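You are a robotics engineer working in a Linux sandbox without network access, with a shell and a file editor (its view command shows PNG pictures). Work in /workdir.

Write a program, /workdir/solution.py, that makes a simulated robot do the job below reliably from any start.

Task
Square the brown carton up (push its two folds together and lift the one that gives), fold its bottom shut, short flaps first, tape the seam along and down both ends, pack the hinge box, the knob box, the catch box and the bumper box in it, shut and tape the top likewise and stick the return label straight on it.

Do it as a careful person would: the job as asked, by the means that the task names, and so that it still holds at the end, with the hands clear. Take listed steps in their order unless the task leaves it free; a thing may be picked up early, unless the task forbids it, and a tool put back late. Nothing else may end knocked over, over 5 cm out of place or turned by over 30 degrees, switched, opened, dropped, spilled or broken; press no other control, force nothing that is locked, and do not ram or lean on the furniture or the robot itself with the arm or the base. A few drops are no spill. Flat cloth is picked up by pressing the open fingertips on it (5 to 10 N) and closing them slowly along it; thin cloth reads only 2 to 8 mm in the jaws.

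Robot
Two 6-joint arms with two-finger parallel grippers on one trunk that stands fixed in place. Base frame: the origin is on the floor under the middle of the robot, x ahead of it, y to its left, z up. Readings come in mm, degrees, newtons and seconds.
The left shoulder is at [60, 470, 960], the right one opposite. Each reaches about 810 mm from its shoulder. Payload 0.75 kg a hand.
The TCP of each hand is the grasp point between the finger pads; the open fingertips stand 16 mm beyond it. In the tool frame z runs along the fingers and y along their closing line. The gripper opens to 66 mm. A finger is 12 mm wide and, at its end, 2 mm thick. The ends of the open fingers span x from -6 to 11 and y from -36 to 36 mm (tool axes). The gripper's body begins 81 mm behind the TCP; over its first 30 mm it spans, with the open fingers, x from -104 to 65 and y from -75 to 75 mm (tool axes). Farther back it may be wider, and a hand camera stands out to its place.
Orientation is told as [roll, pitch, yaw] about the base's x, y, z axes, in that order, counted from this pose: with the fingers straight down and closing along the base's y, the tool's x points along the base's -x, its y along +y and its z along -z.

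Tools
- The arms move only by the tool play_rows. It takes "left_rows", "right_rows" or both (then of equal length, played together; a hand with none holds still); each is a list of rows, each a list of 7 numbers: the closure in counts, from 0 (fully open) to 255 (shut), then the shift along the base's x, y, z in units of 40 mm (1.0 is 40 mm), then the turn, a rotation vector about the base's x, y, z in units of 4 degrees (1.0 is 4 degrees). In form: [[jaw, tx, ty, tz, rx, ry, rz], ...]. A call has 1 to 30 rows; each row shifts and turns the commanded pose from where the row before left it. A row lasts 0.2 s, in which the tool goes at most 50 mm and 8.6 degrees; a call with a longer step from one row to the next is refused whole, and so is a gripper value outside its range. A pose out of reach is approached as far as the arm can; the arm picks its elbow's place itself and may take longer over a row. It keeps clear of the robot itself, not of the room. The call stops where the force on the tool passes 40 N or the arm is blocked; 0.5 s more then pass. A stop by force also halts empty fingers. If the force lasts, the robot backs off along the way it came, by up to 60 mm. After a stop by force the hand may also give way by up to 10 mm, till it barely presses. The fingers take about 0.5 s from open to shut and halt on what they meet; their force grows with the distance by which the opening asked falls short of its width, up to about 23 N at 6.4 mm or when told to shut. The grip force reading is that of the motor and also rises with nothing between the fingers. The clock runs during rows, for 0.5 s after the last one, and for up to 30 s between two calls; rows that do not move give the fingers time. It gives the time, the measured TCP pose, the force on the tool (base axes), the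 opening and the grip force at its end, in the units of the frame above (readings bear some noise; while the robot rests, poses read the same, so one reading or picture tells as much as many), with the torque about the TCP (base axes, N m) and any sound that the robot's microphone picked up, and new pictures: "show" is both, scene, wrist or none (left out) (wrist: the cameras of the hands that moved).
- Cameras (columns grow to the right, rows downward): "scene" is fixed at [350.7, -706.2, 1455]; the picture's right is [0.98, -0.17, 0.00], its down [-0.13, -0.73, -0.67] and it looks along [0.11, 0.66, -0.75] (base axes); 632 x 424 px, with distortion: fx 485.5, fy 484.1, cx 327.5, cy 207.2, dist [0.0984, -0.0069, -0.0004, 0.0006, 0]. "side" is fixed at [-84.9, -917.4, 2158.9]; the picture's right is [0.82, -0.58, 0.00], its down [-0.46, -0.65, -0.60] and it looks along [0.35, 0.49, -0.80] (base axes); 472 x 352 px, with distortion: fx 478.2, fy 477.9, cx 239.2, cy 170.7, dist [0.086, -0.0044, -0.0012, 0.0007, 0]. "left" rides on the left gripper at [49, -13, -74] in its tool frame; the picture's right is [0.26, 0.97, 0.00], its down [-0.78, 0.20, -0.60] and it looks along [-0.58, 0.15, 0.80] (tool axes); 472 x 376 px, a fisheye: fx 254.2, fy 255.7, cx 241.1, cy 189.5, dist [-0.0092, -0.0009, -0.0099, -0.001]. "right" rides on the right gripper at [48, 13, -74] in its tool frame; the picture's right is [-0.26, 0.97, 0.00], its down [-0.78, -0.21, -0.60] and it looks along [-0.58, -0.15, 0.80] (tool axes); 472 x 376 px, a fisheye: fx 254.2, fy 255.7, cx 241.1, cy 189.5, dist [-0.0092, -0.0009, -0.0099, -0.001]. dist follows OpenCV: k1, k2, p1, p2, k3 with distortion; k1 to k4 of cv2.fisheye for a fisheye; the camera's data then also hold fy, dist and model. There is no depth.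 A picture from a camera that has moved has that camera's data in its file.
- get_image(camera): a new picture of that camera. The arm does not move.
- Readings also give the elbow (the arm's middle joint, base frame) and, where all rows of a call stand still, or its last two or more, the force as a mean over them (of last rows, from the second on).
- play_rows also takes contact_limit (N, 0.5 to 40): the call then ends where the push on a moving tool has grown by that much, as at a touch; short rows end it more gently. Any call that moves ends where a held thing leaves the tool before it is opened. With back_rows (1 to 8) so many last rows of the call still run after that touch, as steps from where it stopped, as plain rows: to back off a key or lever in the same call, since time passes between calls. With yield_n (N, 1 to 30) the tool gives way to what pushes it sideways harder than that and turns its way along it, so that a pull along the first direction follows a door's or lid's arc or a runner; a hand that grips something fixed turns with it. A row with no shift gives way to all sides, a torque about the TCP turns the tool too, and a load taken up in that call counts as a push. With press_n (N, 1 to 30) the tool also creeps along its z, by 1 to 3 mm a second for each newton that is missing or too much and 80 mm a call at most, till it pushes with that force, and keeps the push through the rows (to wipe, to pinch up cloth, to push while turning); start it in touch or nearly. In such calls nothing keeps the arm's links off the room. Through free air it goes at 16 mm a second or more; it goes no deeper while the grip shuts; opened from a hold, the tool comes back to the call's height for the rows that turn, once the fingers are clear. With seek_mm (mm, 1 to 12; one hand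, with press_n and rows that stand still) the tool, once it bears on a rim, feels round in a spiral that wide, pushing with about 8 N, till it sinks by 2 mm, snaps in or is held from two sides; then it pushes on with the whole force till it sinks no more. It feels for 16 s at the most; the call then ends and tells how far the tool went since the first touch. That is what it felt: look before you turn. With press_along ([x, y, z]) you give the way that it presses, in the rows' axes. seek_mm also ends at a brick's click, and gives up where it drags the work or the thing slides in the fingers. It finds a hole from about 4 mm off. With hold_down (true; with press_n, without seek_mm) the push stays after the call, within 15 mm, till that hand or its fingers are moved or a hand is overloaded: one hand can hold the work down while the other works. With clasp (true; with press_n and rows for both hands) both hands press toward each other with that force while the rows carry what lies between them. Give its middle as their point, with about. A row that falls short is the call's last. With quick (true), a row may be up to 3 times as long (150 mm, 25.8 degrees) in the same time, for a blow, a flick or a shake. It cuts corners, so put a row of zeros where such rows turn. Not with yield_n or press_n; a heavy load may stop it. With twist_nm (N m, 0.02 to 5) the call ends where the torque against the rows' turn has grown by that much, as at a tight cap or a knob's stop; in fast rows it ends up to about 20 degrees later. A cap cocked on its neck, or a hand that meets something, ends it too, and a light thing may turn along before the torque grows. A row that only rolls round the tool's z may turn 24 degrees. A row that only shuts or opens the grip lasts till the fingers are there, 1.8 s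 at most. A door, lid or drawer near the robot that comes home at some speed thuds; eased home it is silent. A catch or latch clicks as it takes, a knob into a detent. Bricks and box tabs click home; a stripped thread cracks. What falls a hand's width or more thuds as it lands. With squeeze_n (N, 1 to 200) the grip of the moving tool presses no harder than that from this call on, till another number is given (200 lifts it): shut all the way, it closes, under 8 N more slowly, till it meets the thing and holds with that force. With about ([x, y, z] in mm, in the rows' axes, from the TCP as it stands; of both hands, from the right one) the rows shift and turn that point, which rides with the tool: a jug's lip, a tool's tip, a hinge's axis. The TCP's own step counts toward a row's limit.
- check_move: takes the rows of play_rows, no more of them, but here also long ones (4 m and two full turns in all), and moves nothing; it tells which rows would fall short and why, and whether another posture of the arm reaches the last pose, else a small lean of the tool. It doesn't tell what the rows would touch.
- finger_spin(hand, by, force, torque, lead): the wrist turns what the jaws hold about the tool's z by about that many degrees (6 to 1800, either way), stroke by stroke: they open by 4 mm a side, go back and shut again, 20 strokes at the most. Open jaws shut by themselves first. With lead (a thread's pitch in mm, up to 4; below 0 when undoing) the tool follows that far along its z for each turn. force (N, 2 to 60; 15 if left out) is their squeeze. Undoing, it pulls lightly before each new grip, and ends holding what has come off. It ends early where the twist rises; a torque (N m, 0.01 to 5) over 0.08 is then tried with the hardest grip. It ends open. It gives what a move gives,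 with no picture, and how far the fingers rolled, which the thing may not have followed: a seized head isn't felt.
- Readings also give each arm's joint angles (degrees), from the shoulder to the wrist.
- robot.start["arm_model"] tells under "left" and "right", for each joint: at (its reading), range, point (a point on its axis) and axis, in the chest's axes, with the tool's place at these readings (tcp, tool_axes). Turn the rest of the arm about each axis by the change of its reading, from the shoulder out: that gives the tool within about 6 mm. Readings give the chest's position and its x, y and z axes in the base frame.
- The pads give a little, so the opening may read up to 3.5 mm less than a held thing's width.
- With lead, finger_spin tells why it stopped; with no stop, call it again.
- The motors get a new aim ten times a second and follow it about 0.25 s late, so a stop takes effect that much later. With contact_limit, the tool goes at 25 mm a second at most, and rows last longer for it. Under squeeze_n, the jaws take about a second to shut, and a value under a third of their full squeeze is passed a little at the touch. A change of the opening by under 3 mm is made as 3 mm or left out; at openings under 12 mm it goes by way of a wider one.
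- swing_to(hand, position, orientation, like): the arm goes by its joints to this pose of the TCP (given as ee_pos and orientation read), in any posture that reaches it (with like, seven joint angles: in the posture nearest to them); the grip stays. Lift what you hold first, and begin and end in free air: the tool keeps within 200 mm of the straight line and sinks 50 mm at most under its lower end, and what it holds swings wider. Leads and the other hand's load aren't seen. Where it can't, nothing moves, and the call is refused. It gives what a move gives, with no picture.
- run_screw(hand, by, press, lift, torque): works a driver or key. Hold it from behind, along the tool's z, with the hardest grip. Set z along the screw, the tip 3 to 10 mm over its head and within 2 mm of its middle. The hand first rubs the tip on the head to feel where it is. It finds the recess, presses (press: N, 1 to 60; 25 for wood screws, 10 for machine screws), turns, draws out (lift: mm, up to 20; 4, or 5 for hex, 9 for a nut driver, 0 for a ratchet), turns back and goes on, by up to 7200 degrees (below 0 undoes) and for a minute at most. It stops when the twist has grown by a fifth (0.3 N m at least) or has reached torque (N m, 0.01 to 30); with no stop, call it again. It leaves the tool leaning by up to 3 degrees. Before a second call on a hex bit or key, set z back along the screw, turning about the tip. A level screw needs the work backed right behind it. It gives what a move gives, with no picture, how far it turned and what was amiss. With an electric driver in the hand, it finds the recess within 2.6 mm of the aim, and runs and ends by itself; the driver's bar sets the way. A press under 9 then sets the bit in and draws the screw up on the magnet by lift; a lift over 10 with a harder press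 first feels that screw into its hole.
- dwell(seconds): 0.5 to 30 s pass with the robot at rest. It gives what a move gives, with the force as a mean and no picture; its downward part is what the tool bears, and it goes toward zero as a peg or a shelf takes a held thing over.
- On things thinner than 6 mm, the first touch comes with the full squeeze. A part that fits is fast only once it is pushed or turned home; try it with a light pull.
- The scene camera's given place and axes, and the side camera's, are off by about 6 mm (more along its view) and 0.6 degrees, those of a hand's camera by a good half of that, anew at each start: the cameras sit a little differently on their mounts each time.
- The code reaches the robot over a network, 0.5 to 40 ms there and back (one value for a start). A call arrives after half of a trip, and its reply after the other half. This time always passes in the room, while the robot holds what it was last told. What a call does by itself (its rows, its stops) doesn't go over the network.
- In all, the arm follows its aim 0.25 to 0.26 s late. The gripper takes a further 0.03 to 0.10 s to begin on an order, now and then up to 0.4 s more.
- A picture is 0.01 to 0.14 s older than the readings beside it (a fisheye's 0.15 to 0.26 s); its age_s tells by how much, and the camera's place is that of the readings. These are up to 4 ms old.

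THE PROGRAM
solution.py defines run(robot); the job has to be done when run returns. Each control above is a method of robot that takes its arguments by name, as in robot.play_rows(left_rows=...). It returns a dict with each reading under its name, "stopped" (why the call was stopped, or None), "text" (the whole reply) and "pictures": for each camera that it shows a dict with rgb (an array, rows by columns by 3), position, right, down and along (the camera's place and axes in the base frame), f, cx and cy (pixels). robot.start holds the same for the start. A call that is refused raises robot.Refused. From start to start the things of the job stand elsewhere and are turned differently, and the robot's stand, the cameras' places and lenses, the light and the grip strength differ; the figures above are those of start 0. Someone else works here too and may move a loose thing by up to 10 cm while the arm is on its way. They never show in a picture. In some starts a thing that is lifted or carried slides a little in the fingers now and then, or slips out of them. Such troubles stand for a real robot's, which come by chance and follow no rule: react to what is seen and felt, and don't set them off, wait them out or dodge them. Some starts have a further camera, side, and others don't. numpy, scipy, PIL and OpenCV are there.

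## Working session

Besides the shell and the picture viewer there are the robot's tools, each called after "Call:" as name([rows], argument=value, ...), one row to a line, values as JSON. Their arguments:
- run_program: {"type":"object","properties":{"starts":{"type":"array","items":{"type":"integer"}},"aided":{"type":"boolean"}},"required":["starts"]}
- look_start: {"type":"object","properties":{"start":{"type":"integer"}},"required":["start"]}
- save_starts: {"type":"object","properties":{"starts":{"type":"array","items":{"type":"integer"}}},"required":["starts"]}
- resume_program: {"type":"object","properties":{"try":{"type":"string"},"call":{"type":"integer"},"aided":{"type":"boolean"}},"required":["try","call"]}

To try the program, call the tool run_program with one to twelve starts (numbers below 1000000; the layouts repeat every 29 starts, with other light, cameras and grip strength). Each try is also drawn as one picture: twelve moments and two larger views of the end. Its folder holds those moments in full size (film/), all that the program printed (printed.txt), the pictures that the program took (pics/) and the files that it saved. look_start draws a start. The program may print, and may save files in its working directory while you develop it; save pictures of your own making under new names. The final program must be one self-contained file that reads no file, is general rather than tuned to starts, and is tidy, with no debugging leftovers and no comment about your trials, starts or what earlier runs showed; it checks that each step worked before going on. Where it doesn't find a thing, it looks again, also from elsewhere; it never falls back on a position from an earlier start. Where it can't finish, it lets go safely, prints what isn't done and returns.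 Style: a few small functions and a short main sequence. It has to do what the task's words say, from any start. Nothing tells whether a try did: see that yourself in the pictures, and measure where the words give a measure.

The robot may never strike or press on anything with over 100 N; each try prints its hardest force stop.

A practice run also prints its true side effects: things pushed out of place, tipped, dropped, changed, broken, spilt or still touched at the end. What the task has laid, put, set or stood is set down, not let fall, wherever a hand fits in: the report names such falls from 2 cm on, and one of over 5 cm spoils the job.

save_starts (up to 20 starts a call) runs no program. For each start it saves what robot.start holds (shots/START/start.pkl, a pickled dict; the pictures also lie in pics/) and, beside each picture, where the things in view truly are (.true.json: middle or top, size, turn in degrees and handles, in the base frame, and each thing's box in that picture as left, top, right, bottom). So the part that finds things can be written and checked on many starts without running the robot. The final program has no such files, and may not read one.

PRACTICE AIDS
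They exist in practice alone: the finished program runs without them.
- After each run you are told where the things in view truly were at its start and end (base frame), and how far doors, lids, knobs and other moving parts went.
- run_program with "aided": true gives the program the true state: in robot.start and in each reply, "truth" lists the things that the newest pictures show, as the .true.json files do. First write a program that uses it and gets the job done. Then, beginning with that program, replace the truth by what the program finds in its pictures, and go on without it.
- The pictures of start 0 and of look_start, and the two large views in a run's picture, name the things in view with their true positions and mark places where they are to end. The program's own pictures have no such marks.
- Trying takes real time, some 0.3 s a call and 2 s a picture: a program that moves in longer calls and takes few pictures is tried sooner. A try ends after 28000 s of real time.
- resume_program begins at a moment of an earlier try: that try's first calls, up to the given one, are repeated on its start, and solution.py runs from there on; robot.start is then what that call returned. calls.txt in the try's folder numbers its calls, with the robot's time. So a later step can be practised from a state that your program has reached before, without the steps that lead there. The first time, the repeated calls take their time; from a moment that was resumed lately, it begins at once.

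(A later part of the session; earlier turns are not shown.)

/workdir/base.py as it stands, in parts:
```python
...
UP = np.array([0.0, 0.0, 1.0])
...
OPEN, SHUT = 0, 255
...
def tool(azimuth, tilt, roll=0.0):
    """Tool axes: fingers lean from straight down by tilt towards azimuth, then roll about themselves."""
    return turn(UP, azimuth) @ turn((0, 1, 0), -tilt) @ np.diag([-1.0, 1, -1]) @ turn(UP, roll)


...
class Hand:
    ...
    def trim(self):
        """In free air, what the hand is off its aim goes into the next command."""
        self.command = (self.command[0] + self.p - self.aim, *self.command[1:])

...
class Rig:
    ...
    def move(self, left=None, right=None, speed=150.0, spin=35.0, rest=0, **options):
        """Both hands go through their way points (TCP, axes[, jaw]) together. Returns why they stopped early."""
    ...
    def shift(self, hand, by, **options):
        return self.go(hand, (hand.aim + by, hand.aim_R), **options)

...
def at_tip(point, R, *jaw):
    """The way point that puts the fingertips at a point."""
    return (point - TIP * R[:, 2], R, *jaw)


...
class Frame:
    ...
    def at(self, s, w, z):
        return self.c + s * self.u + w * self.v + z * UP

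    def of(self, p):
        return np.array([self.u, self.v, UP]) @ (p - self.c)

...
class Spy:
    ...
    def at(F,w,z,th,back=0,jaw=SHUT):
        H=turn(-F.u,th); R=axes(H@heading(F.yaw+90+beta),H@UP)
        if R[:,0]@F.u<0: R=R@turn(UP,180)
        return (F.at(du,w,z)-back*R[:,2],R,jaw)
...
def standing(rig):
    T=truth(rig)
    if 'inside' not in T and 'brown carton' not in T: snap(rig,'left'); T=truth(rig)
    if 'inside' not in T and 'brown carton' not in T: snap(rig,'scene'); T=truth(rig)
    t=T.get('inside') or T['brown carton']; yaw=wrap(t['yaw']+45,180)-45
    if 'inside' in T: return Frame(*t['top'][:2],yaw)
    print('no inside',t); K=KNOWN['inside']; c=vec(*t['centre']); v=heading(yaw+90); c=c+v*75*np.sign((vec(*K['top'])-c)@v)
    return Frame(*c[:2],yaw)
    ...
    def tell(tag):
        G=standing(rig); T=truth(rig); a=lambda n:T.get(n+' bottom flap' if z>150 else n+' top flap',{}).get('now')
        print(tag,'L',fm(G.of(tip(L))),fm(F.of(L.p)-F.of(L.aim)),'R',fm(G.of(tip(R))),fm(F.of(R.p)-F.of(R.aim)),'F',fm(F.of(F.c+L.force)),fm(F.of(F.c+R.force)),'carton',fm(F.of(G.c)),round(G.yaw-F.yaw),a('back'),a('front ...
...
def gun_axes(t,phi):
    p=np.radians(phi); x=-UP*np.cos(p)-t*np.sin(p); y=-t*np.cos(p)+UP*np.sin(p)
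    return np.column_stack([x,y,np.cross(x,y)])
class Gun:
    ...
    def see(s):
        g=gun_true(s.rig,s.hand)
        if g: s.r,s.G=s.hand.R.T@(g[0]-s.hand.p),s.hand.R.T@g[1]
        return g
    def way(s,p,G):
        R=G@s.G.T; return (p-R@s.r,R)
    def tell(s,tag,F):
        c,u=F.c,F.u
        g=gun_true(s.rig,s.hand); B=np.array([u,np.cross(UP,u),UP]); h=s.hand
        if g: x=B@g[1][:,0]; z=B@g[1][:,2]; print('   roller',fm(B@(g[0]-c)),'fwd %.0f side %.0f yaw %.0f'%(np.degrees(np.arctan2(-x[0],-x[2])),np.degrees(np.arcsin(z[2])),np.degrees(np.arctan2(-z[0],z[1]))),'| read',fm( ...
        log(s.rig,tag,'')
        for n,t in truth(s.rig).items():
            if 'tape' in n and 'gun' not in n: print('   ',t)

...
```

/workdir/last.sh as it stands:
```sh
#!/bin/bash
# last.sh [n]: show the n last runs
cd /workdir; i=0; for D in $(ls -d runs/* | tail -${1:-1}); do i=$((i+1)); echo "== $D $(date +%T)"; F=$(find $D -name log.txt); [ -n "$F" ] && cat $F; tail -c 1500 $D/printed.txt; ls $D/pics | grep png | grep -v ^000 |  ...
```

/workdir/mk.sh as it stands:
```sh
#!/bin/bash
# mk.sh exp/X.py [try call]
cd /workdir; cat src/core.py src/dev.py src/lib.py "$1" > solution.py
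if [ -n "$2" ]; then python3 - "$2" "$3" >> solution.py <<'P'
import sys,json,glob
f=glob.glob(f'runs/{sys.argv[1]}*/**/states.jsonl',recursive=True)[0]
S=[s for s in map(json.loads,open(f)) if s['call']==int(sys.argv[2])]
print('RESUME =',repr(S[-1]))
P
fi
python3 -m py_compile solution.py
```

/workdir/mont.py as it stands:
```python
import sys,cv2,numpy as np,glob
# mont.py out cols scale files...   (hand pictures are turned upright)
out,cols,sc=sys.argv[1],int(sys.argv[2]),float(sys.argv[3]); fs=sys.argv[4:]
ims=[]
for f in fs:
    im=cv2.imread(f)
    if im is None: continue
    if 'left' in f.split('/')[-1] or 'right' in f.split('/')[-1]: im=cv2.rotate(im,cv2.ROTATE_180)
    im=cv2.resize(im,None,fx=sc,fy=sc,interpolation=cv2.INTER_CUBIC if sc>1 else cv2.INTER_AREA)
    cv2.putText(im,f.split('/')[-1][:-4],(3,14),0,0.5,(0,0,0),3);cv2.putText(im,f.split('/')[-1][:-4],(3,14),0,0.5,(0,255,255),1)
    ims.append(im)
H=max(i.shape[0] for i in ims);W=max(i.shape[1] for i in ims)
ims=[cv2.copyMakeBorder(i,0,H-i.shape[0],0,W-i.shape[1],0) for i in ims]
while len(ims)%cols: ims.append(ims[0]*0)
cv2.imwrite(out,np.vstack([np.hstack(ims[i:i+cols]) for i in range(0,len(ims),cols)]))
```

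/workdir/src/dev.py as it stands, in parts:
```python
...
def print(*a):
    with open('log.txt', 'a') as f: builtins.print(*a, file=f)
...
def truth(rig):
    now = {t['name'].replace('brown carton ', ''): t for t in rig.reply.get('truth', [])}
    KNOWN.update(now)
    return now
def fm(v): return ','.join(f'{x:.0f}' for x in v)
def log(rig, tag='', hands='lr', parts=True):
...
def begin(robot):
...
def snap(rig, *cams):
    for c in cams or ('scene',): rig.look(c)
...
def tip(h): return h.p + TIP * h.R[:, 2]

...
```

```bash
cd /workdir && ./last.sh | cut -c1-170 | sed 's/Kbf.*carton/ c/'
```

```text
== runs/044_start6 20:28:42
   roller -136,-32,137 fwd -3 side -7 yaw -2 | read -136,-32,137 aim -139,-28,147 F 4,-5,-6
[hang] #75  c:328,-136,866 y-49 t90 inside:386,-86,911 y-49
[hold] #76 l: tip 397,-102,919 e 1,-4,22 F 3,-3,14 w66 |  c:339,-147,866 y-55 t90 inside:402,-103,911 y-55
   roller -136,-1,115 fwd -11 side -1 yaw 2 | read -140,-5,117 aim -140,0,129 F -1,0,-2
[near] #77  c:339,-147,866 y-55 t90 inside:402,-103,911 y-55
   roller -102,0,112 fwd -9 side -1 yaw 2 | read -105,-4,114 aim -95,0,129 F -7,7,-2
[go -95 -50] #78  c:339,-147,866 y-55 t90 inside:402,-103,911 y-55
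   roller -102,-1,111 fwd -7 side -0 yaw 2 | read -100,-6,113 aim -80,0,129 F -8,7,-3
[go -80 -50] #79  c:339,-147,866 y-55 t90 inside:402,-103,911 y-55
   roller -102,-2,107 fwd -4 side 0 yaw 0 | read -91,-7,112 aim -65,0,129 F -8,6,-2
[go -65 -50] #80  c:339,-147,866 y-55 t90 inside:402,-103,911 y-55
   roller -102,-0,127 fwd -4 side 0 yaw -0 | read -89,-4,132 aim -65,0,149 F -4,2,-7
[go -65 -30] #81  c:339,-147,866 y-55 t90 inside:402,-103,911 y-55
   roller -101,-0,151 fwd -3 side 0 yaw -1 | read -87,-4,156 aim -65,0,169 F 0,-4,-8
[go -65 -10] #82  c:340,-147,866 y-55 t90 inside:402,-103,911 y-55
   roller -101,-4,163 fwd 0 side -1 yaw -1 | read -86,-6,166 aim -70,0,183 F -4,2,-7
[go -70 4] #83  c:340,-147,866 y-55 t90 inside:402,-103,911 y-55
   roller -102,-1,175 fwd 5 side -1 yaw -0 | read -84,-3,175 aim -75,0,191 F -6,7,-2
[go -75 12] #84  c:340,-147,866 y-55 t90 inside:402,-103,911 y-55
   roller -101,-2,162 fwd 9 side -1 yaw -3 | read -86,-5,160 aim -75,0,175 F -7,7,-2
[go -75 -4] #85  c:340,-147,866 y-55 t90 inside:402,-103,911 y-55
   roller -103,-4,165 fwd 15 side -1 yaw -2 | read -86,-9,159 aim -60,0,175 F -7,8,-1
[go -60 -4] #86  c:340,-147,866 y-55 t90 inside:402,-103,911 y-55
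[aside] #87 l: tip 428,-56,919 e 1,-6,22 F 2,-3,13 w0 |  c:394,-152,866 y-46 t90 inside:450,-99,911 y-46
   roller 114,-24,188 fwd 58 side -2 yaw 5 | read 111,-2,153 aim 100,0,175 F -5,-4,-6
[along] #89  c:553,-250,866 y-1 t90 inside:554,-173,911 y-1
   roller 139,-27,187 fwd 66 side -1 yaw 6 | read 129,-3,153 aim 122,0,175 F -6,-4,-4
[go 122 -4] #90  c:575,-262,866 y7 t90 inside:566,-186,911 y7
   roller 144,-27,186 fwd 71 side -1 yaw 7 | read 132,-1,152 aim 130,0,169 F -6,-5,-3
[go 130 -10] #91  c:584,-265,866 y9 t90 inside:572,-189,911 y9
   roller 109,-29,179 fwd 74 side -0 yaw 7 | read 95,-3,144 aim 90,0,163 F 7,5,-6
[go 90 -16] #92  c:578,-261,866 y8 t90 inside:568,-185,911 y8
   roller 89,-28,175 fwd 74 side -0 yaw 7 | read 75,-3,140 aim 70,0,159 F 7,5,-6
[go 70 -20] #93  c:563,-253,866 y4 t90 inside:558,-177,911 y4
   roller 75,-26,171 fwd 74 side -0 yaw 7 | read 61,-1,135 aim 55,0,154 F 7,5,-5
[go 55 -25] #94  c:552,-247,866 y1 t90 inside:551,-171,911 y1
   roller 70,-29,166 fwd 76 side -0 yaw 7 | read 56,-2,129 aim 55,0,134 F 1,-1,0
[go 55 -45] #95  c:552,-247,866 y1 t90 inside:551,-170,911 y1
   roller 76,-29,152 fwd 55 side -2 yaw 8 | read 75,-0,117 aim 65,0,134 F 6,5,-5
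[go 65 -45] #96  c:546,-241,866 y-2 t90 inside:548,-164,911 y-2
   roller 77,-30,151 fwd 41 side -5 yaw 7 | read 86,0,120 aim 80,0,134 F 4,5,-3
[go 80 -45] #97  c:544,-240,866 y-2 t90 inside:548,-163,911 y-2
   roller 82,-34,146 fwd 31 side -7 yaw 5 | read 95,-0,121 aim 90,0,134 F 3,6,-2
[go 90 -45] #98  c:544,-240,866 y-2 t90 inside:547,-163,911 y-2
   roller 262,-164,207 fwd 2 side -9 yaw 1 | read 287,-132,198 aim 280,-130,209 F 3,5,-0
[off] #99  c:599,-266,866 y8 t90 inside:589,-190,911 y8
100_scene 101_left 116_scene 117_scene 128_scene 129_left 129_scene 
```

```bash
cd /workdir && python3 mont.py v/a.png 2 1.2 P/129_left.png P/129_scene.png P/116_scene.png P/128_scene.png; ls P/
```

```text
100_scene.json
100_scene.png
101_left.json
101_left.png
116_scene.json
116_scene.png
117_scene.json
117_scene.png
128_scene.json
128_scene.png
129_left.json
129_left.png
129_scene.json
129_scene.png
```

View /workdir/v/a.png

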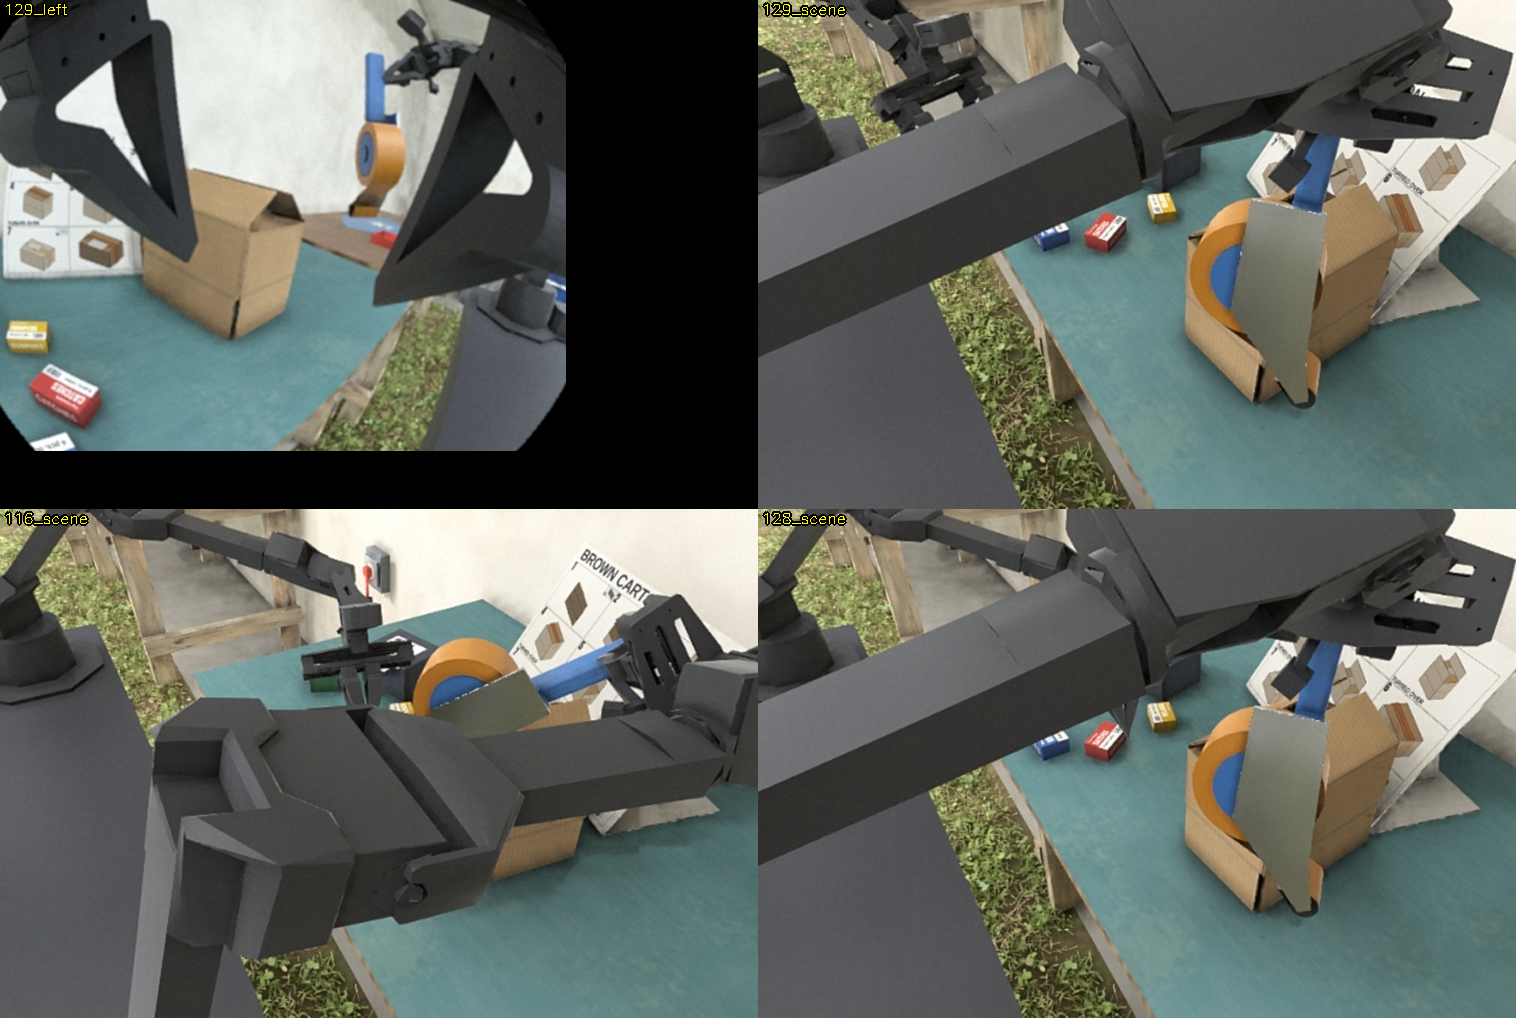

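```bash
cd /workdir && cat > exp/g6.py <<'E'
def run(robot):
    rig=begin(robot); L,R=rig.left,rig.right
    F=standing(rig); Z=179
    snap(rig,'left'); gun=Gun(rig,R); gun.tell('hang',F)
    P=lambda s,z,phi,w=0: gun.way(F.at(s,w,Z+z),gun_axes(F.u,phi))
    rig.shift(L,-28*UP); log(rig,'hold','l')
    rig.move(right=[P(-150,-40,-25)],speed=60); gun.tell('near',F)
    for s,z,phi in ((-105,-35,-25),(-90,-35,-25),(-75,-35,-25),(-60,-35,-25),(-45,-35,-25),(-30,-35,-25),(-30,-15,-25)):
        rig.move(right=[P(s,z,phi)],speed=40); gun.tell('go %d %d'%(s,z),F); print('    T',rig.reply['right_ft_torque'],'L',fm(F.of(tip(L))),L.force)
    rig.move(right=[P(-160,-15,-20)],speed=60); gun.tell('off',F)
E
./mk.sh exp/g6.py 040 74
```

```text
(no output)
```

Call:
resume_program(try="040_start6", call=74, aided=true)

```text
start 6: the program ran to its end; ended at 160 s after 11 calls; force stops 0; side effects: return carton back bottom is still touched; return carton front bottom is still touched; return gun is still touched; picture: runs/045_start6/film.png
truly, at the start (base frame, mm): brown carton middle [493.0, -78.0, 742.0], turned -79.0 degrees; hinge box middle [391.0, 192.0, 755.0], turned 93.0 degrees; brown carton inside top [450.0, -86.0, 818.0], turned -79.0 degrees; knob box middle [530.0, 343.0, 760.0], turned -116.0 degrees; catch box middle [477.0, 127.0, 754.0], turned 36.0 degrees; bumper box middle [597.0, 144.0, 752.0], turned -108.0 degrees; return label middle [637.0, 261.0, 815.0], turned -75.0 degrees; brown carton front bottom flap middle [406.0, -94.0, 742.0], turned to 0.0 degrees (shut 90.0, open 0.0); brown carton left bottom flap middle [404.0, -59.0, 748.0], turned to 0.0 degrees (shut 90.0, open 0.0); brown carton back bottom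 flap middle [434.0, -242.0, 751.0], turned to 0.0 degrees (shut 90.0, open 0.0); label feeder middle [663.0, 268.0, 777.0], turned -75.0 degrees; brown carton right bottom flap middle [444.0, -275.0, 744.0], turned to -0.0 degrees (shut 90.0, open 0.0); brown carton left wall middle [487.0, -43.0, 748.0], turned to 2.0 degrees (shut 90.0, open 0.0); brown carton back wall middle [521.0, -225.0, 751.0], turned to 178.0 degrees (shut 90.0, open 0.0); brown carton right wall middle [528.0, -260.0, 744.0], turned to 2.0 degrees (shut 90.0, open 0.0); brown carton left top flap middle [570.0, -28.0, 748.0], turned to 0.0 degrees (shut 90.0, open 0.0)
truly, at the end (base frame, mm): brown carton middle [328.0, -136.0, 866.0], turned -49.0 degrees; hinge box middle [391.0, 192.0, 755.0], turned 93.0 degrees; brown carton inside top [386.0, -86.0, 911.0], turned -49.0 degrees; knob box middle [530.0, 343.0, 760.0], turned -116.0 degrees; catch box middle [477.0, 127.0, 754.0], turned 36.0 degrees; bumper box middle [597.0, 144.0, 752.0], turned -108.0 degrees; return label middle [637.0, 261.0, 815.0], turned -75.0 degrees; brown carton back bottom flap middle [420.0, -65.0, 917.0], turned to 90.1 degrees (shut 90.0, open 0.0); brown carton front bottom flap middle [357.0, -111.0, 917.0], turned to 90.5 degrees (shut 90.0, open 0.0); brown carton left bottom flap middle [339.0, -34.0, 910.0], turned to 94.9 degrees (shut 90.0, open 0.0); brown carton right bottom flap middle [438.0, -143.0, 910.0], turned to 94.1 degrees (shut 90.0, open 0.0); brown carton back wall middle [449.0, -40.0, 866.0], turned to 92.6 degrees (shut 90.0, open 0.0); brown carton left wall middle [315.0, -4.0, 866.0], turned to 87.4 degrees (shut 90.0, open 0.0); blue tape gun middle [215.0, 111.0, 1003.0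], turned -55.0 degrees; brown carton right wall middle [462.0, -173.0, 866.0], turned to 87.4 degrees (shut 90.0, open 0.0); brown carton back top flap middle [448.0, -41.0, 778.0], turned to 1.2 degrees (shut 90.0, open 0.0)
truly, parts that move: brown carton front bottom flap turns from 90 (shut) to 0 (open) degrees: 0 at the start, 0 to 90.5 on the way, 90.5 at the end; brown carton left bottom flap turns from 90 (shut) to 0 (open) degrees: 0 at the start, 0 to 94.9 on the way, 94.9 at the end; brown carton back bottom flap turns from 90 (shut) to 0 (open) degrees: 0 at the start, 0 to 90.1 on the way, 90.1 at the end; brown carton right bottom flap turns from 90 (shut) to 0 (open) degrees: -0 at the start, -0 to 94.1 on the way, 94.1 at the end; brown carton left wall turns from 90 (shut) to 0 (open) degrees: 2 at the start, 2 to 87.4 on the way, 87.4 at the end; brown carton back wall turns from 90 (shut) to 0 (open) degrees: 178 at the start, 92.6 to 178 on the way, 92.6 at the end; brown carton right wall turns from 90 (shut) to 0 (open) degrees: 2 at the start, 2 to 87.4 on the way, 87.4 at the end; brown carton left top flap turns from 90 (shut) to 0 (open) degrees: 0 at the start, 0 to 0 on the way, 0 at the end
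```

```bash
cd /workdir && ./last.sh | cut -c1-170 | sed 's/Kbf.*carton/ c/'
```

```text
== runs/045_start6 20:30:38
   roller -136,-32,137 fwd -3 side -7 yaw -2 | read -136,-32,137 aim -139,-28,147 F 4,-5,-6
[hang] #75  c:328,-136,866 y-49 t90 inside:386,-86,911 y-49
[hold] #76 l: tip 377,-82,920 e 3,-8,36 F 2,-1,22 w66 |  c:328,-136,866 y-49 t90 inside:386,-86,911 y-49
   roller -154,-6,120 fwd -25 side -1 yaw -1 | read -157,-4,126 aim -150,0,139 F 10,-6,-7
[near] #77  c:328,-136,866 y-49 t90 inside:386,-86,911 y-49
   roller -123,-9,116 fwd -22 side -1 yaw -0 | read -122,-8,125 aim -105,0,144 F -12,7,-2
[go -105 -35] #78  c:328,-136,866 y-49 t90 inside:386,-86,911 y-49
    T [0.35, 0.48, -0.03] L -8,-4,179 [ 0. -0. 22.]
   roller -121,-8,111 fwd -20 side -1 yaw 1 | read -115,-10,121 aim -90,0,144 F -12,7,-2
[go -90 -35] #79  c:328,-136,866 y-49 t90 inside:386,-86,911 y-49
    T [0.49, 0.62, -0.04] L -8,-4,179 [ 0.  0. 22.]
   roller -121,-10,106 fwd -17 side -1 yaw 0 | read -105,-10,121 aim -75,0,144 F -11,7,-2
[go -75 -35] #80  c:328,-136,866 y-49 t90 inside:386,-86,911 y-49
    T [0.54, 0.74, -0.05] L -8,-4,179 [ 1. -1. 22.]
   roller -123,-9,100 fwd -13 side -1 yaw 1 | read -93,-10,120 aim -60,0,144 F -12,6,-3
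[go -60 -35] #81  c:328,-136,866 y-49 t90 inside:386,-86,911 y-49
    T [0.65, 0.83, -0.03] L -8,-4,179 [ 0. -1. 23.]
   roller -121,-8,99 fwd -10 side -1 yaw 2 | read -83,-10,119 aim -45,0,144 F -12,7,-2
[go -45 -35] #82  c:328,-136,866 y-49 t90 inside:386,-86,911 y-49
    T [0.78, 0.86, -0.02] L -8,-4,179 [ 0.  0. 23.]
   roller -121,-9,95 fwd -7 side -0 yaw 1 | read -74,-11,117 aim -30,0,144 F -12,7,-3
[go -30 -35] #83  c:328,-136,866 y-49 t90 inside:386,-86,911 y-49
    T [0.93, 0.89, 0.04] L -8,-4,179 [-0. -1. 23.]
   roller -122,-4,116 fwd -7 side 0 yaw 1 | read -72,-5,139 aim -30,0,164 F -6,1,-7
[go -30 -15] #84  c:328,-136,866 y-49 t90 inside:386,-86,911 y-49
    T [0.94, 0.77, 0.22] L -8,-4,179 [ 1.  0. 22.]
   roller -167,0,146 fwd -19 side -2 yaw 2 | read -163,1,155 aim -160,0,164 F 9,-7,-8
[off] #85  c:328,-136,866 y-49 t90 inside:386,-86,911 y-49
100_scene 101_left 
```

```bash
cd /workdir && cat > exp/g7.py <<'E'
def run(robot):
    rig=begin(robot); L,R=rig.left,rig.right
    F=standing(rig); Z=179
    snap(rig,'left'); gun=Gun(rig,R); gun.tell('hang',F)
    P=lambda s,z,phi,w=0: gun.way(F.at(s,w,Z+z),gun_axes(F.u,phi))
    rig.shift(L,-28*UP); log(rig,'hold','l')
    rig.move(right=[P(-160,30,0,-150),P(60,60,30,-190),P(170,50,80),P(170,-30,80)],speed=120,spin=25,show='scene'); gun.see(); gun.tell('hover',F)
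    rig.move(right=[P(150,-30,80)],speed=60); R.trim(); gun.tell('near',F)
    for s,z in ((135,-40),(120,-40),(110,-40),(100,-40),(90,-40),(80,-40),(70,-40),(60,-40)):
        rig.move(right=[P(s,z,80)],speed=40); gun.tell('go %d %d'%(s,z),F); print('    T',rig.reply['right_ft_torque'],'L',fm(F.of(tip(L))),L.force)
        if 'rip' in str(rig.reply.get('heard')): break
    for z in (-50,-60,-70):
        rig.move(right=[P(s,z,80)],speed=40); gun.tell('go %d %d'%(s,z),F); print('    T',rig.reply['right_ft_torque'])
    rig.move(right=[P(170,-70,80)],speed=60); gun.tell('off',F)
    rig.move(right=[P(260,-40,60),P(300,30,10,-60)],speed=120,show='scene'); gun.tell('off',F)
E
./mk.sh exp/g7.py 040 74
```

```text
(no output)
```

Call:
resume_program(try="040_start6", call=74, aided=true)

```text
start 6: the program ran to its end; ended at 173 s after 18 calls; force stops 1, the hardest at 40 N; side effects: return carton back bottom is still touched; return carton front bottom is still touched; return gun is still touched; picture: runs/046_start6/film.png
truly, at the start (base frame, mm): brown carton middle [493.0, -78.0, 742.0], turned -79.0 degrees; hinge box middle [391.0, 192.0, 755.0], turned 93.0 degrees; brown carton inside top [450.0, -86.0, 818.0], turned -79.0 degrees; knob box middle [530.0, 343.0, 760.0], turned -116.0 degrees; catch box middle [477.0, 127.0, 754.0], turned 36.0 degrees; bumper box middle [597.0, 144.0, 752.0], turned -108.0 degrees; return label middle [637.0, 261.0, 815.0], turned -75.0 degrees; brown carton front bottom flap middle [406.0, -94.0, 742.0], turned to 0.0 degrees (shut 90.0, open 0.0); brown carton left bottom flap middle [404.0, -59.0, 748.0], turned to 0.0 degrees (shut 90.0, open 0.0); brown carton back bottom flap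 middle [434.0, -242.0, 751.0], turned to 0.0 degrees (shut 90.0, open 0.0); label feeder middle [663.0, 268.0, 777.0], turned -75.0 degrees; brown carton right bottom flap middle [444.0, -275.0, 744.0], turned to -0.0 degrees (shut 90.0, open 0.0); brown carton left wall middle [487.0, -43.0, 748.0], turned to 2.0 degrees (shut 90.0, open 0.0); brown carton back wall middle [521.0, -225.0, 751.0], turned to 178.0 degrees (shut 90.0, open 0.0); brown carton right wall middle [528.0, -260.0, 744.0], turned to 2.0 degrees (shut 90.0, open 0.0); brown carton left top flap middle [570.0, -28.0, 748.0], turned to 0.0 degrees (shut 90.0, open 0.0)
truly, at the end (base frame, mm): brown carton middle [328.0, -136.0, 866.0], turned -49.0 degrees; hinge box middle [391.0, 192.0, 755.0], turned 93.0 degrees; brown carton inside top [386.0, -86.0, 911.0], turned -49.0 degrees; knob box middle [530.0, 343.0, 760.0], turned -116.0 degrees; catch box middle [477.0, 127.0, 754.0], turned 36.0 degrees; bumper box middle [597.0, 144.0, 752.0], turned -108.0 degrees; return label middle [637.0, 261.0, 815.0], turned -75.0 degrees; brown carton back bottom flap middle [420.0, -65.0, 918.0], turned to 88.6 degrees (shut 90.0, open 0.0); brown carton front bottom flap middle [357.0, -111.0, 918.0], turned to 89.4 degrees (shut 90.0, open 0.0); brown carton left bottom flap middle [339.0, -33.0, 910.0], turned to 94.9 degrees (shut 90.0, open 0.0); brown carton right bottom flap middle [438.0, -143.0, 910.0], turned to 94.1 degrees (shut 90.0, open 0.0); brown carton back wall middle [449.0, -40.0, 866.0], turned to 92.6 degrees (shut 90.0, open 0.0); brown carton left wall middle [315.0, -3.0, 866.0], turned to 87.4 degrees (shut 90.0, open 0.0); blue tape gun middle [613.0, -364.0, 918.0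], turned 135.0 degrees; brown carton right wall middle [462.0, -172.0, 866.0], turned to 87.4 degrees (shut 90.0, open 0.0); brown carton back top flap middle [448.0, -41.0, 778.0], turned to 1.2 degrees (shut 90.0, open 0.0)
truly, parts that move: brown carton front bottom flap turns from 90 (shut) to 0 (open) degrees: 0 at the start, 0 to 90.5 on the way, 89.4 at the end; brown carton left bottom flap turns from 90 (shut) to 0 (open) degrees: 0 at the start, 0 to 94.9 on the way, 94.9 at the end; brown carton back bottom flap turns from 90 (shut) to 0 (open) degrees: 0 at the start, 0 to 90.1 on the way, 88.6 at the end; brown carton right bottom flap turns from 90 (shut) to 0 (open) degrees: -0 at the start, -0 to 94.1 on the way, 94.1 at the end; brown carton left wall turns from 90 (shut) to 0 (open) degrees: 2 at the start, 2 to 87.4 on the way, 87.4 at the end; brown carton back wall turns from 90 (shut) to 0 (open) degrees: 178 at the start, 92.6 to 178 on the way, 92.6 at the end; brown carton right wall turns from 90 (shut) to 0 (open) degrees: 2 at the start, 2 to 87.4 on the way, 87.4 at the end; brown carton left top flap turns from 90 (shut) to 0 (open) degrees: 0 at the start, 0 to 0 on the way, 0 at the end
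```

```bash
cd /workdir && ./last.sh | cut -c1-170 | sed 's/Kbf.*carton/ c/'
```

```text
== runs/046_start6 20:33:10
   roller -136,-32,137 fwd -3 side -7 yaw -2 | read -136,-32,137 aim -139,-28,147 F 4,-5,-6
[hang] #75  c:328,-136,866 y-49 t90 inside:386,-86,911 y-49
[hold] #76 l: tip 377,-82,920 e 3,-8,36 F 2,-2,22 w66 |  c:328,-136,866 y-49 t90 inside:386,-86,911 y-49
   roller 189,9,164 fwd 79 side 2 yaw -2 | read 189,9,164 aim 188,11,183 F -0,-1,-2
[hover] #78  c:328,-136,866 y-49 t90 inside:386,-86,911 y-49
   roller 150,1,132 fwd 79 side -0 yaw 1 | read 150,1,130 aim 150,-0,149 F 9,7,-8
[near] #79  c:328,-136,866 y-49 t90 inside:386,-86,911 y-49
   roller 137,0,135 fwd 79 side 0 yaw 0 | read 137,-3,133 aim 135,-0,139 F 9,7,-8
[go 135 -40] #80  c:328,-136,866 y-49 t90 inside:386,-86,911 y-49
    T [-0.49, -0.25, 0.15] L -8,-4,179 [ 1. -1. 23.]
   roller 130,0,131 fwd 78 side -0 yaw -0 | read 128,-3,131 aim 120,-0,139 F 9,5,-8
[go 120 -40] #81  c:328,-136,866 y-49 t90 inside:386,-86,911 y-49
    T [-0.59, -0.3, 0.16] L -8,-4,179 [ 0. -2. 24.]
   roller 129,4,126 fwd 76 side 0 yaw -2 | read 125,-4,131 aim 110,-0,139 F 11,5,-7
[go 110 -40] #82  c:328,-136,866 y-49 t90 inside:386,-86,911 y-49
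    T [-0.64, -0.37, 0.14] L -8,-4,179 [ 0. -0. 23.]
   roller 129,7,118 fwd 74 side -0 yaw -3 | read 120,-3,130 aim 100,-0,139 F 11,5,-8
[go 100 -40] #83  c:328,-136,866 y-49 t90 inside:386,-86,911 y-49
    T [-0.74, -0.49, 0.2] L -8,-4,179 [ 0. -1. 23.]
   roller 129,6,103 fwd 70 side 0 yaw -3 | read 113,-2,128 aim 90,-0,139 F 12,5,-7
[go 90 -40] #84  c:328,-136,866 y-49 t90 inside:386,-86,911 y-49
    T [-0.86, -0.47, 0.14] L -8,-4,179 [ 1. -0. 22.]
   roller 129,8,95 fwd 68 side -0 yaw -4 | read 108,-2,127 aim 80,0,139 F 12,4,-7
[go 80 -40] #85  c:328,-136,866 y-49 t90 inside:386,-86,911 y-49
    T [-0.98, -0.58, 0.16] L -8,-4,179 [-0. -0. 22.]
   roller 129,8,87 fwd 65 side 2 yaw -3 | read 101,-1,126 aim 70,-0,139 F 12,4,-7
[go 70 -40] #86  c:328,-136,866 y-49 t90 inside:386,-86,911 y-49
    T [-1.01, -0.72, 0.06] L -8,-4,179 [ 0.  0. 23.]
   roller 130,8,78 fwd 62 side 2 yaw -3 | read 96,1,124 aim 60,0,139 F 13,4,-7
[go 60 -40] #87  c:328,-136,866 y-49 t90 inside:386,-86,911 y-49
    T [-1.14, -0.76, 0.02] L -8,-4,179 [ 0.  0. 22.]
   roller 129,9,70 fwd 62 side 3 yaw -3 | read 95,1,116 aim 60,0,129 F 7,-0,-2
[go 60 -50] #88  c:328,-136,866 y-49 t90 inside:386,-86,911 y-49
    T [-1.11, -0.78, -0.08]
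   roller 126,9,58 fwd 62 side 3 yaw -2 | read 93,-1,105 aim 60,0,119 F 5,-2,-1
[go 60 -60] #89  c:328,-136,866 y-49 t90 inside:386,-86,911 y-49
    T [-1.12, -0.8, -0.05]
   roller 126,10,49 fwd 62 side 3 yaw -2 | read 90,0,96 aim 60,0,109 F 5,-2,-3
[go 60 -70] #90  c:328,-136,866 y-49 t90 inside:386,-86,911 y-49
    T [-1.21, -0.68, -0.03]
   roller 196,-0,63 fwd 67 side 2 yaw 1 | read 173,-2,104 aim 170,-0,109 F -6,-5,-2
[off] #91  c:328,-136,866 y-49 t90 inside:386,-86,911 y-49
  #92 STOP stopped in row 8 (right hand): the force on the tool passed its limit at 40 N (the readings are from after the
   roller 282,-21,49 fwd 51 side -5 yaw 0 | read 260,-19,75 aim 260,-19,75 F -3,-2,-4
[off] #92  c:328,-136,866 y-49 t90 inside:386,-86,911 y-49
100_scene 101_left 103_scene 104_scene 119_scene 
```

```bash
cd /workdir && python3 mont.py v/a.png 2 1.2 P/119_scene.png shots/6/pics/000_scene.png $(ls shots/6/pics/*side.png 2>/dev/null) shots/6/pics/000_right.png; python3 - <<'E'
import json
for r,cs in (('043',(78,79,80)),('033',(74,75,76,78,79)),('046',(79,80,87,92)),('042',(78,79,80,81))):
  for l in open(f'/workdir/runs/{r}_start6/truth.jsonl'):
    d=json.loads(l)
    if d['call'] in cs: print(r,d['call'],d['right_contact_force'],d['right_ft_torque'],d['right_ee_pos'],d['right_gripper_width'],d['right_grasp_force'],d['stopped'])
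E
```

```text
043 78 [0.7, -0.5, -1.9] [-0.57, -0.26, -0.02] [552.3, -309.1, 1029.4] 21.7 29.9 None
043 79 [1.0, -0.4, 1.9] [0.24, 0.18, 0.21] [552.6, -309.5, 994.9] 21.7 30.1 None
043 80 [0.0, -0.5, 2.3] [0.34, 0.31, -0.02] [552.7, -310.3, 988.2] 21.7 30.4 None
033 74 [-2.0, -5.0, -7.1] [-0.11, 0.2, 0.1] [401.8, -132.3, 1203.1] 21.7 31.6 None
033 75 [4.1, 7.2, -1.5] [-0.25, 0.22, -0.09] [402.6, -127.1, 1183.5] 21.7 31.8 None
033 76 [2.4, 6.6, 1.7] [-0.13, 0.24, -0.09] [401.9, -129.1, 1173.9] 21.7 32.3 None
033 78 [2.7, 6.2, 3.9] [-0.08, 0.13, -0.08] [402.1, -130.8, 1172.5] 21.7 31.8 None
033 79 [3.3, 5.9, 3.1] [0.07, 0.0, -0.08] [392.5, -158.2, 1171.6] 21.7 32.0 None
046 79 [11.1, -2.0, -7.6] [-0.32, -0.32, 0.1] [623.5, -384.0, 939.0] 21.7 30.1 None
046 80 [10.8, -2.3, -7.7] [-0.49, -0.25, 0.15] [612.1, -375.4, 942.9] 21.7 30.3 None
046 87 [11.5, -7.7, -6.8] [-1.14, -0.76, 0.02] [574.0, -347.4, 946.7] 26.2 32.7 None
046 92 [-3.6, 0.5, -3.9] [-0.36, -0.33, -0.08] [663.5, -440.4, 964.4] 23.6 32.7 stopped in row 8 (right hand): the force on the tool passed its limit at 40 N (the readings are from after the stop); the commanded pose is now the measured one
042 78 [0.4, 0.5, -2.1] [-0.61, -0.32, -0.07] [557.0, -312.9, 1040.5] 21.7 30.6 None
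042 79 [-6.3, 1.0, -0.3] [0.21, 0.1, -0.13] [564.0, -320.9, 1009.5] 21.7 30.3 None
042 80 [2.5, -1.1, -6.8] [-0.3, -0.28, 0.12] [537.5, -292.0, 1091.8] 21.7 29.8 None
042 81 [-5.5, 1.0, -1.1] [0.06, 0.05, -0.13] [543.6, -298.2, 1072.5] 21.7 29.8 None
```

View /workdir/v/a.png

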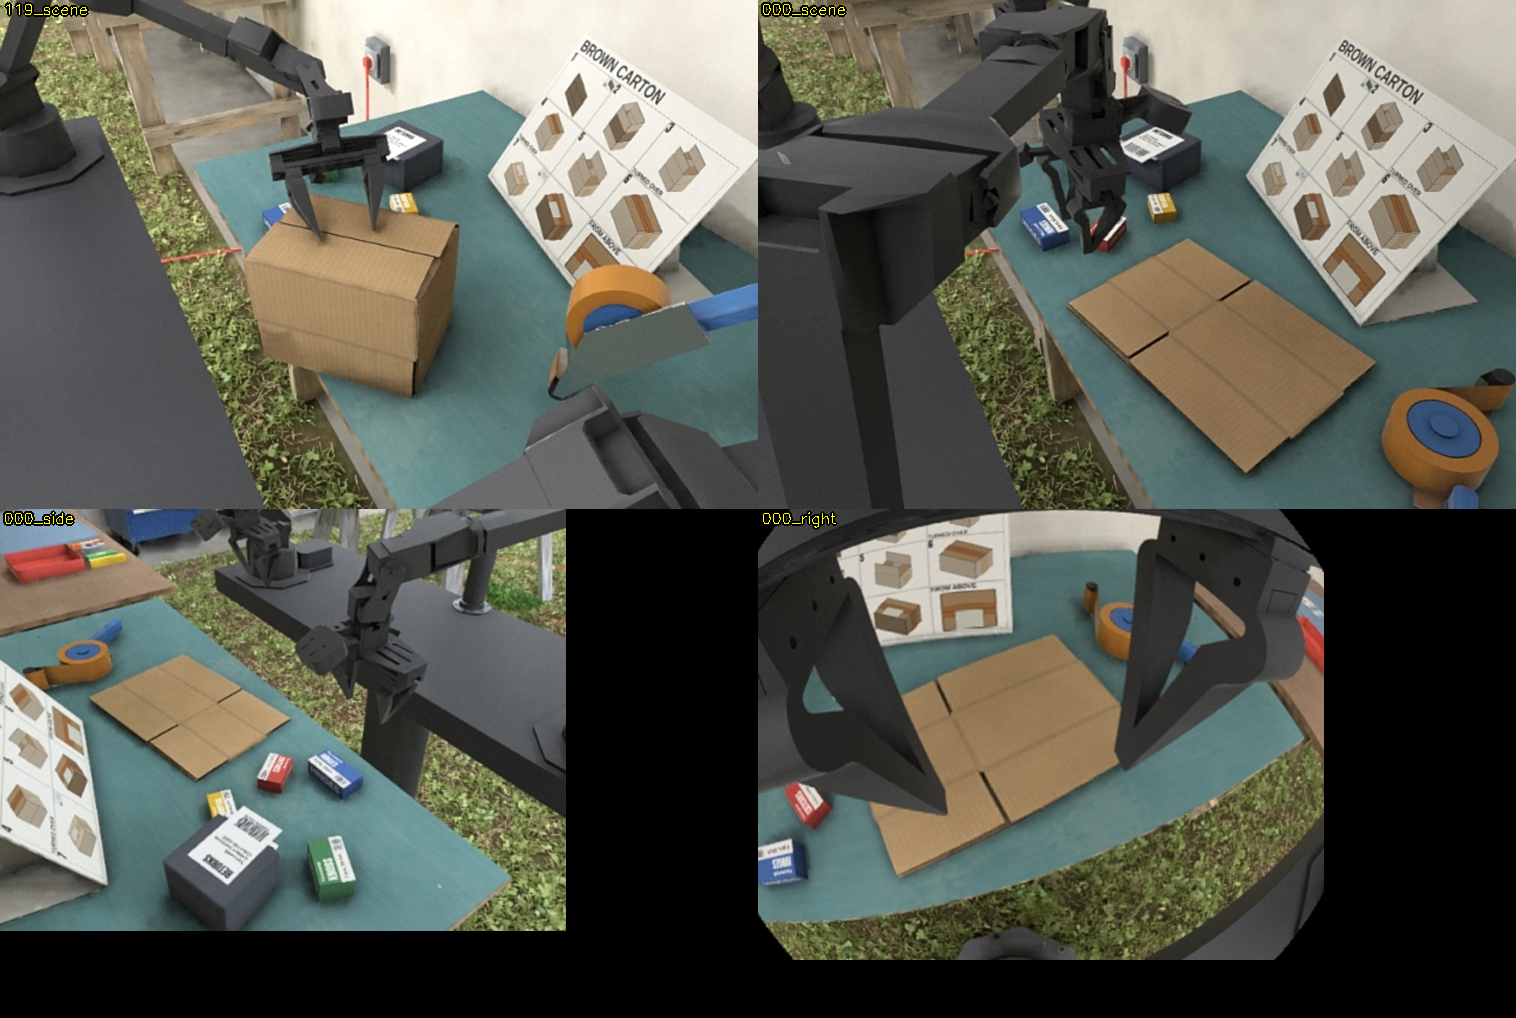

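```bash
cd /workdir && cat > exp/g8.py <<'E'
def run(robot):
    rig=begin(robot); L,R=rig.left,rig.right
    F=standing(rig); Z=179
    snap(rig,'left'); gun=Gun(rig,R); gun.tell('hang',F)
    P=lambda s,z,phi,w=0: gun.way(F.at(s,w,Z+z),gun_axes(F.u,phi))
    rig.shift(L,-28*UP); log(rig,'hold','l')
    rig.move(right=[P(-150,-40,-25)],speed=60); gun.tell('near',F)
    for s,z,phi in ((-40,-20,-25),(-35,0,-25),(-35,12,-25),(-35,24,-25)):
        rig.move(right=[P(s,z,phi)],speed=40); gun.tell('go %d %d'%(s,z),F); print('    T',rig.reply['right_ft_torque'])
    rig.move(right=[P(-160,-15,-20)],speed=60); gun.tell('off',F)
    rig.move(right=[P(-160,30,0,-150),P(60,60,30,-190),P(170,50,80),P(170,-10,98)],speed=120,spin=25,show='scene'); gun.see(); gun.tell('hover',F)
    rig.move(right=[P(150,-10,98)],speed=60); R.trim(); gun.tell('near',F)
    for s,z in ((135,-20),(120,-20),(110,-20),(100,-20),(90,-20),(80,-20)):
        rig.move(right=[P(s,z,98)],speed=40); gun.tell('go %d %d'%(s,z),F); print('    T',rig.reply['right_ft_torque'])
        if 'rip' in str(rig.reply.get('heard')): break
    for z in (-30,-40,-50):
        rig.move(right=[P(s,z,98)],speed=40); gun.tell('go %d %d'%(s,z),F); print('    T',rig.reply['right_ft_torque'])
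    rig.move(right=[P(170,-50,90)],speed=60); gun.tell('off',F)
    rig.move(right=[P(200,30,40),P(260,30,10,-60)],speed=100,show='scene'); gun.tell('off',F)
    rig.move(left=[(L.aim+60*UP,L.aim_R),at_tip(F.at(-190,30,Z+60),tool(F.yaw-15,40),OPEN)],show='both')
E
./mk.sh exp/g8.py 040 74
```

```text
(no output)
```

Call:
resume_program(try="040_start6", call=74, aided=true)

```text
start 6: the program ran to its end; ended at 193 s after 24 calls; force stops 2, the hardest at 40 N; side effects: return gun is still touched; picture: runs/047_start6/film.png
truly, at the start (base frame, mm): brown carton middle [493.0, -78.0, 742.0], turned -79.0 degrees; hinge box middle [391.0, 192.0, 755.0], turned 93.0 degrees; brown carton inside top [450.0, -86.0, 818.0], turned -79.0 degrees; knob box middle [530.0, 343.0, 760.0], turned -116.0 degrees; catch box middle [477.0, 127.0, 754.0], turned 36.0 degrees; bumper box middle [597.0, 144.0, 752.0], turned -108.0 degrees; return label middle [637.0, 261.0, 815.0], turned -75.0 degrees; brown carton front bottom flap middle [406.0, -94.0, 742.0], turned to 0.0 degrees (shut 90.0, open 0.0); brown carton left bottom flap middle [404.0, -59.0, 748.0], turned to 0.0 degrees (shut 90.0, open 0.0); brown carton back bottom flap middle [434.0, -242.0, 751.0], turned to 0.0 degrees (shut 90.0, open 0.0); label feeder middle [663.0, 268.0, 777.0], turned -75.0 degrees; brown carton right bottom flap middle [444.0, -275.0, 744.0], turned to -0.0 degrees (shut 90.0, open 0.0); brown carton left wall middle [487.0, -43.0, 748.0], turned to 2.0 degrees (shut 90.0, open 0.0); brown carton back wall middle [521.0, -225.0, 751.0], turned to 178.0 degrees (shut 90.0, open 0.0); brown carton right wall middle [528.0, -260.0, 744.0], turned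 to 2.0 degrees (shut 90.0, open 0.0); brown carton left top flap middle [570.0, -28.0, 748.0], turned to 0.0 degrees (shut 90.0, open 0.0)
truly, at the end (base frame, mm): brown carton middle [577.0, -139.0, 866.0], turned 27.0 degrees; hinge box middle [391.0, 192.0, 755.0], turned 93.0 degrees; brown carton inside top [543.0, -71.0, 911.0], turned 27.0 degrees; knob box middle [530.0, 343.0, 760.0], turned -116.0 degrees; catch box middle [477.0, 127.0, 754.0], turned 36.0 degrees; bumper box middle [597.0, 144.0, 752.0], turned -108.0 degrees; return label middle [637.0, 261.0, 815.0], turned -75.0 degrees; blue tape gun middle [586.0, -345.0, 904.0], turned 140.0 degrees; brown carton back bottom flap middle [518.0, -32.0, 940.0], turned to 53.1 degrees (shut 90.0, open 0.0); brown carton back wall middle [504.0, -4.0, 866.0], turned to 88.2 degrees (shut 90.0, open 0.0); brown carton left bottom flap middle [474.0, -104.0, 910.0], turned to 94.9 degrees (shut 90.0, open 0.0); brown carton left wall middle [441.0, -122.0, 866.0], turned to 91.8 degrees (shut 90.0, open 0.0); brown carton back top flap middle [503.0, -4.0, 778.0], turned to -0.9 degrees (shut 90.0, open 0.0); brown carton front top flap middle [577.0, -139.0, 778.0], turned to 0.7 degrees (shut 90.0, open 0.0); brown carton left top flap middle [441.0, -122.0, 782.0], turned to 1.3 degrees (shut 90.0, open 0.0); brown carton front bottom flap middle [564.0, -112.0, 940.0], turned to 53.2 degrees (shut 90.0, open 0.0)
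truly, parts that move: brown carton front bottom flap turns from 90 (shut) to 0 (open) degrees: 0 at the start, 0 to 90.5 on the way, 53.2 at the end; brown carton left bottom flap turns from 90 (shut) to 0 (open) degrees: 0 at the start, 0 to 94.9 on the way, 94.9 at the end; brown carton back bottom flap turns from 90 (shut) to 0 (open) degrees: 0 at the start, 0 to 90.1 on the way, 53.1 at the end; brown carton right bottom flap turns from 90 (shut) to 0 (open) degrees: -0 at the start, -0 to 94.1 on the way, 94.1 at the end; brown carton left wall turns from 90 (shut) to 0 (open) degrees: 2 at the start, 2 to 92.4 on the way, 91.8 at the end; brown carton back wall turns from 90 (shut) to 0 (open) degrees: 178 at the start, 87.6 to 178 on the way, 88.2 at the end; brown carton right wall turns from 90 (shut) to 0 (open) degrees: 2 at the start, 2 to 92.4 on the way, 92.4 at the end; brown carton left top flap turns from 90 (shut) to 0 (open) degrees: 0 at the start, 0 to 1.4 on the way, 1.3 at the end
```

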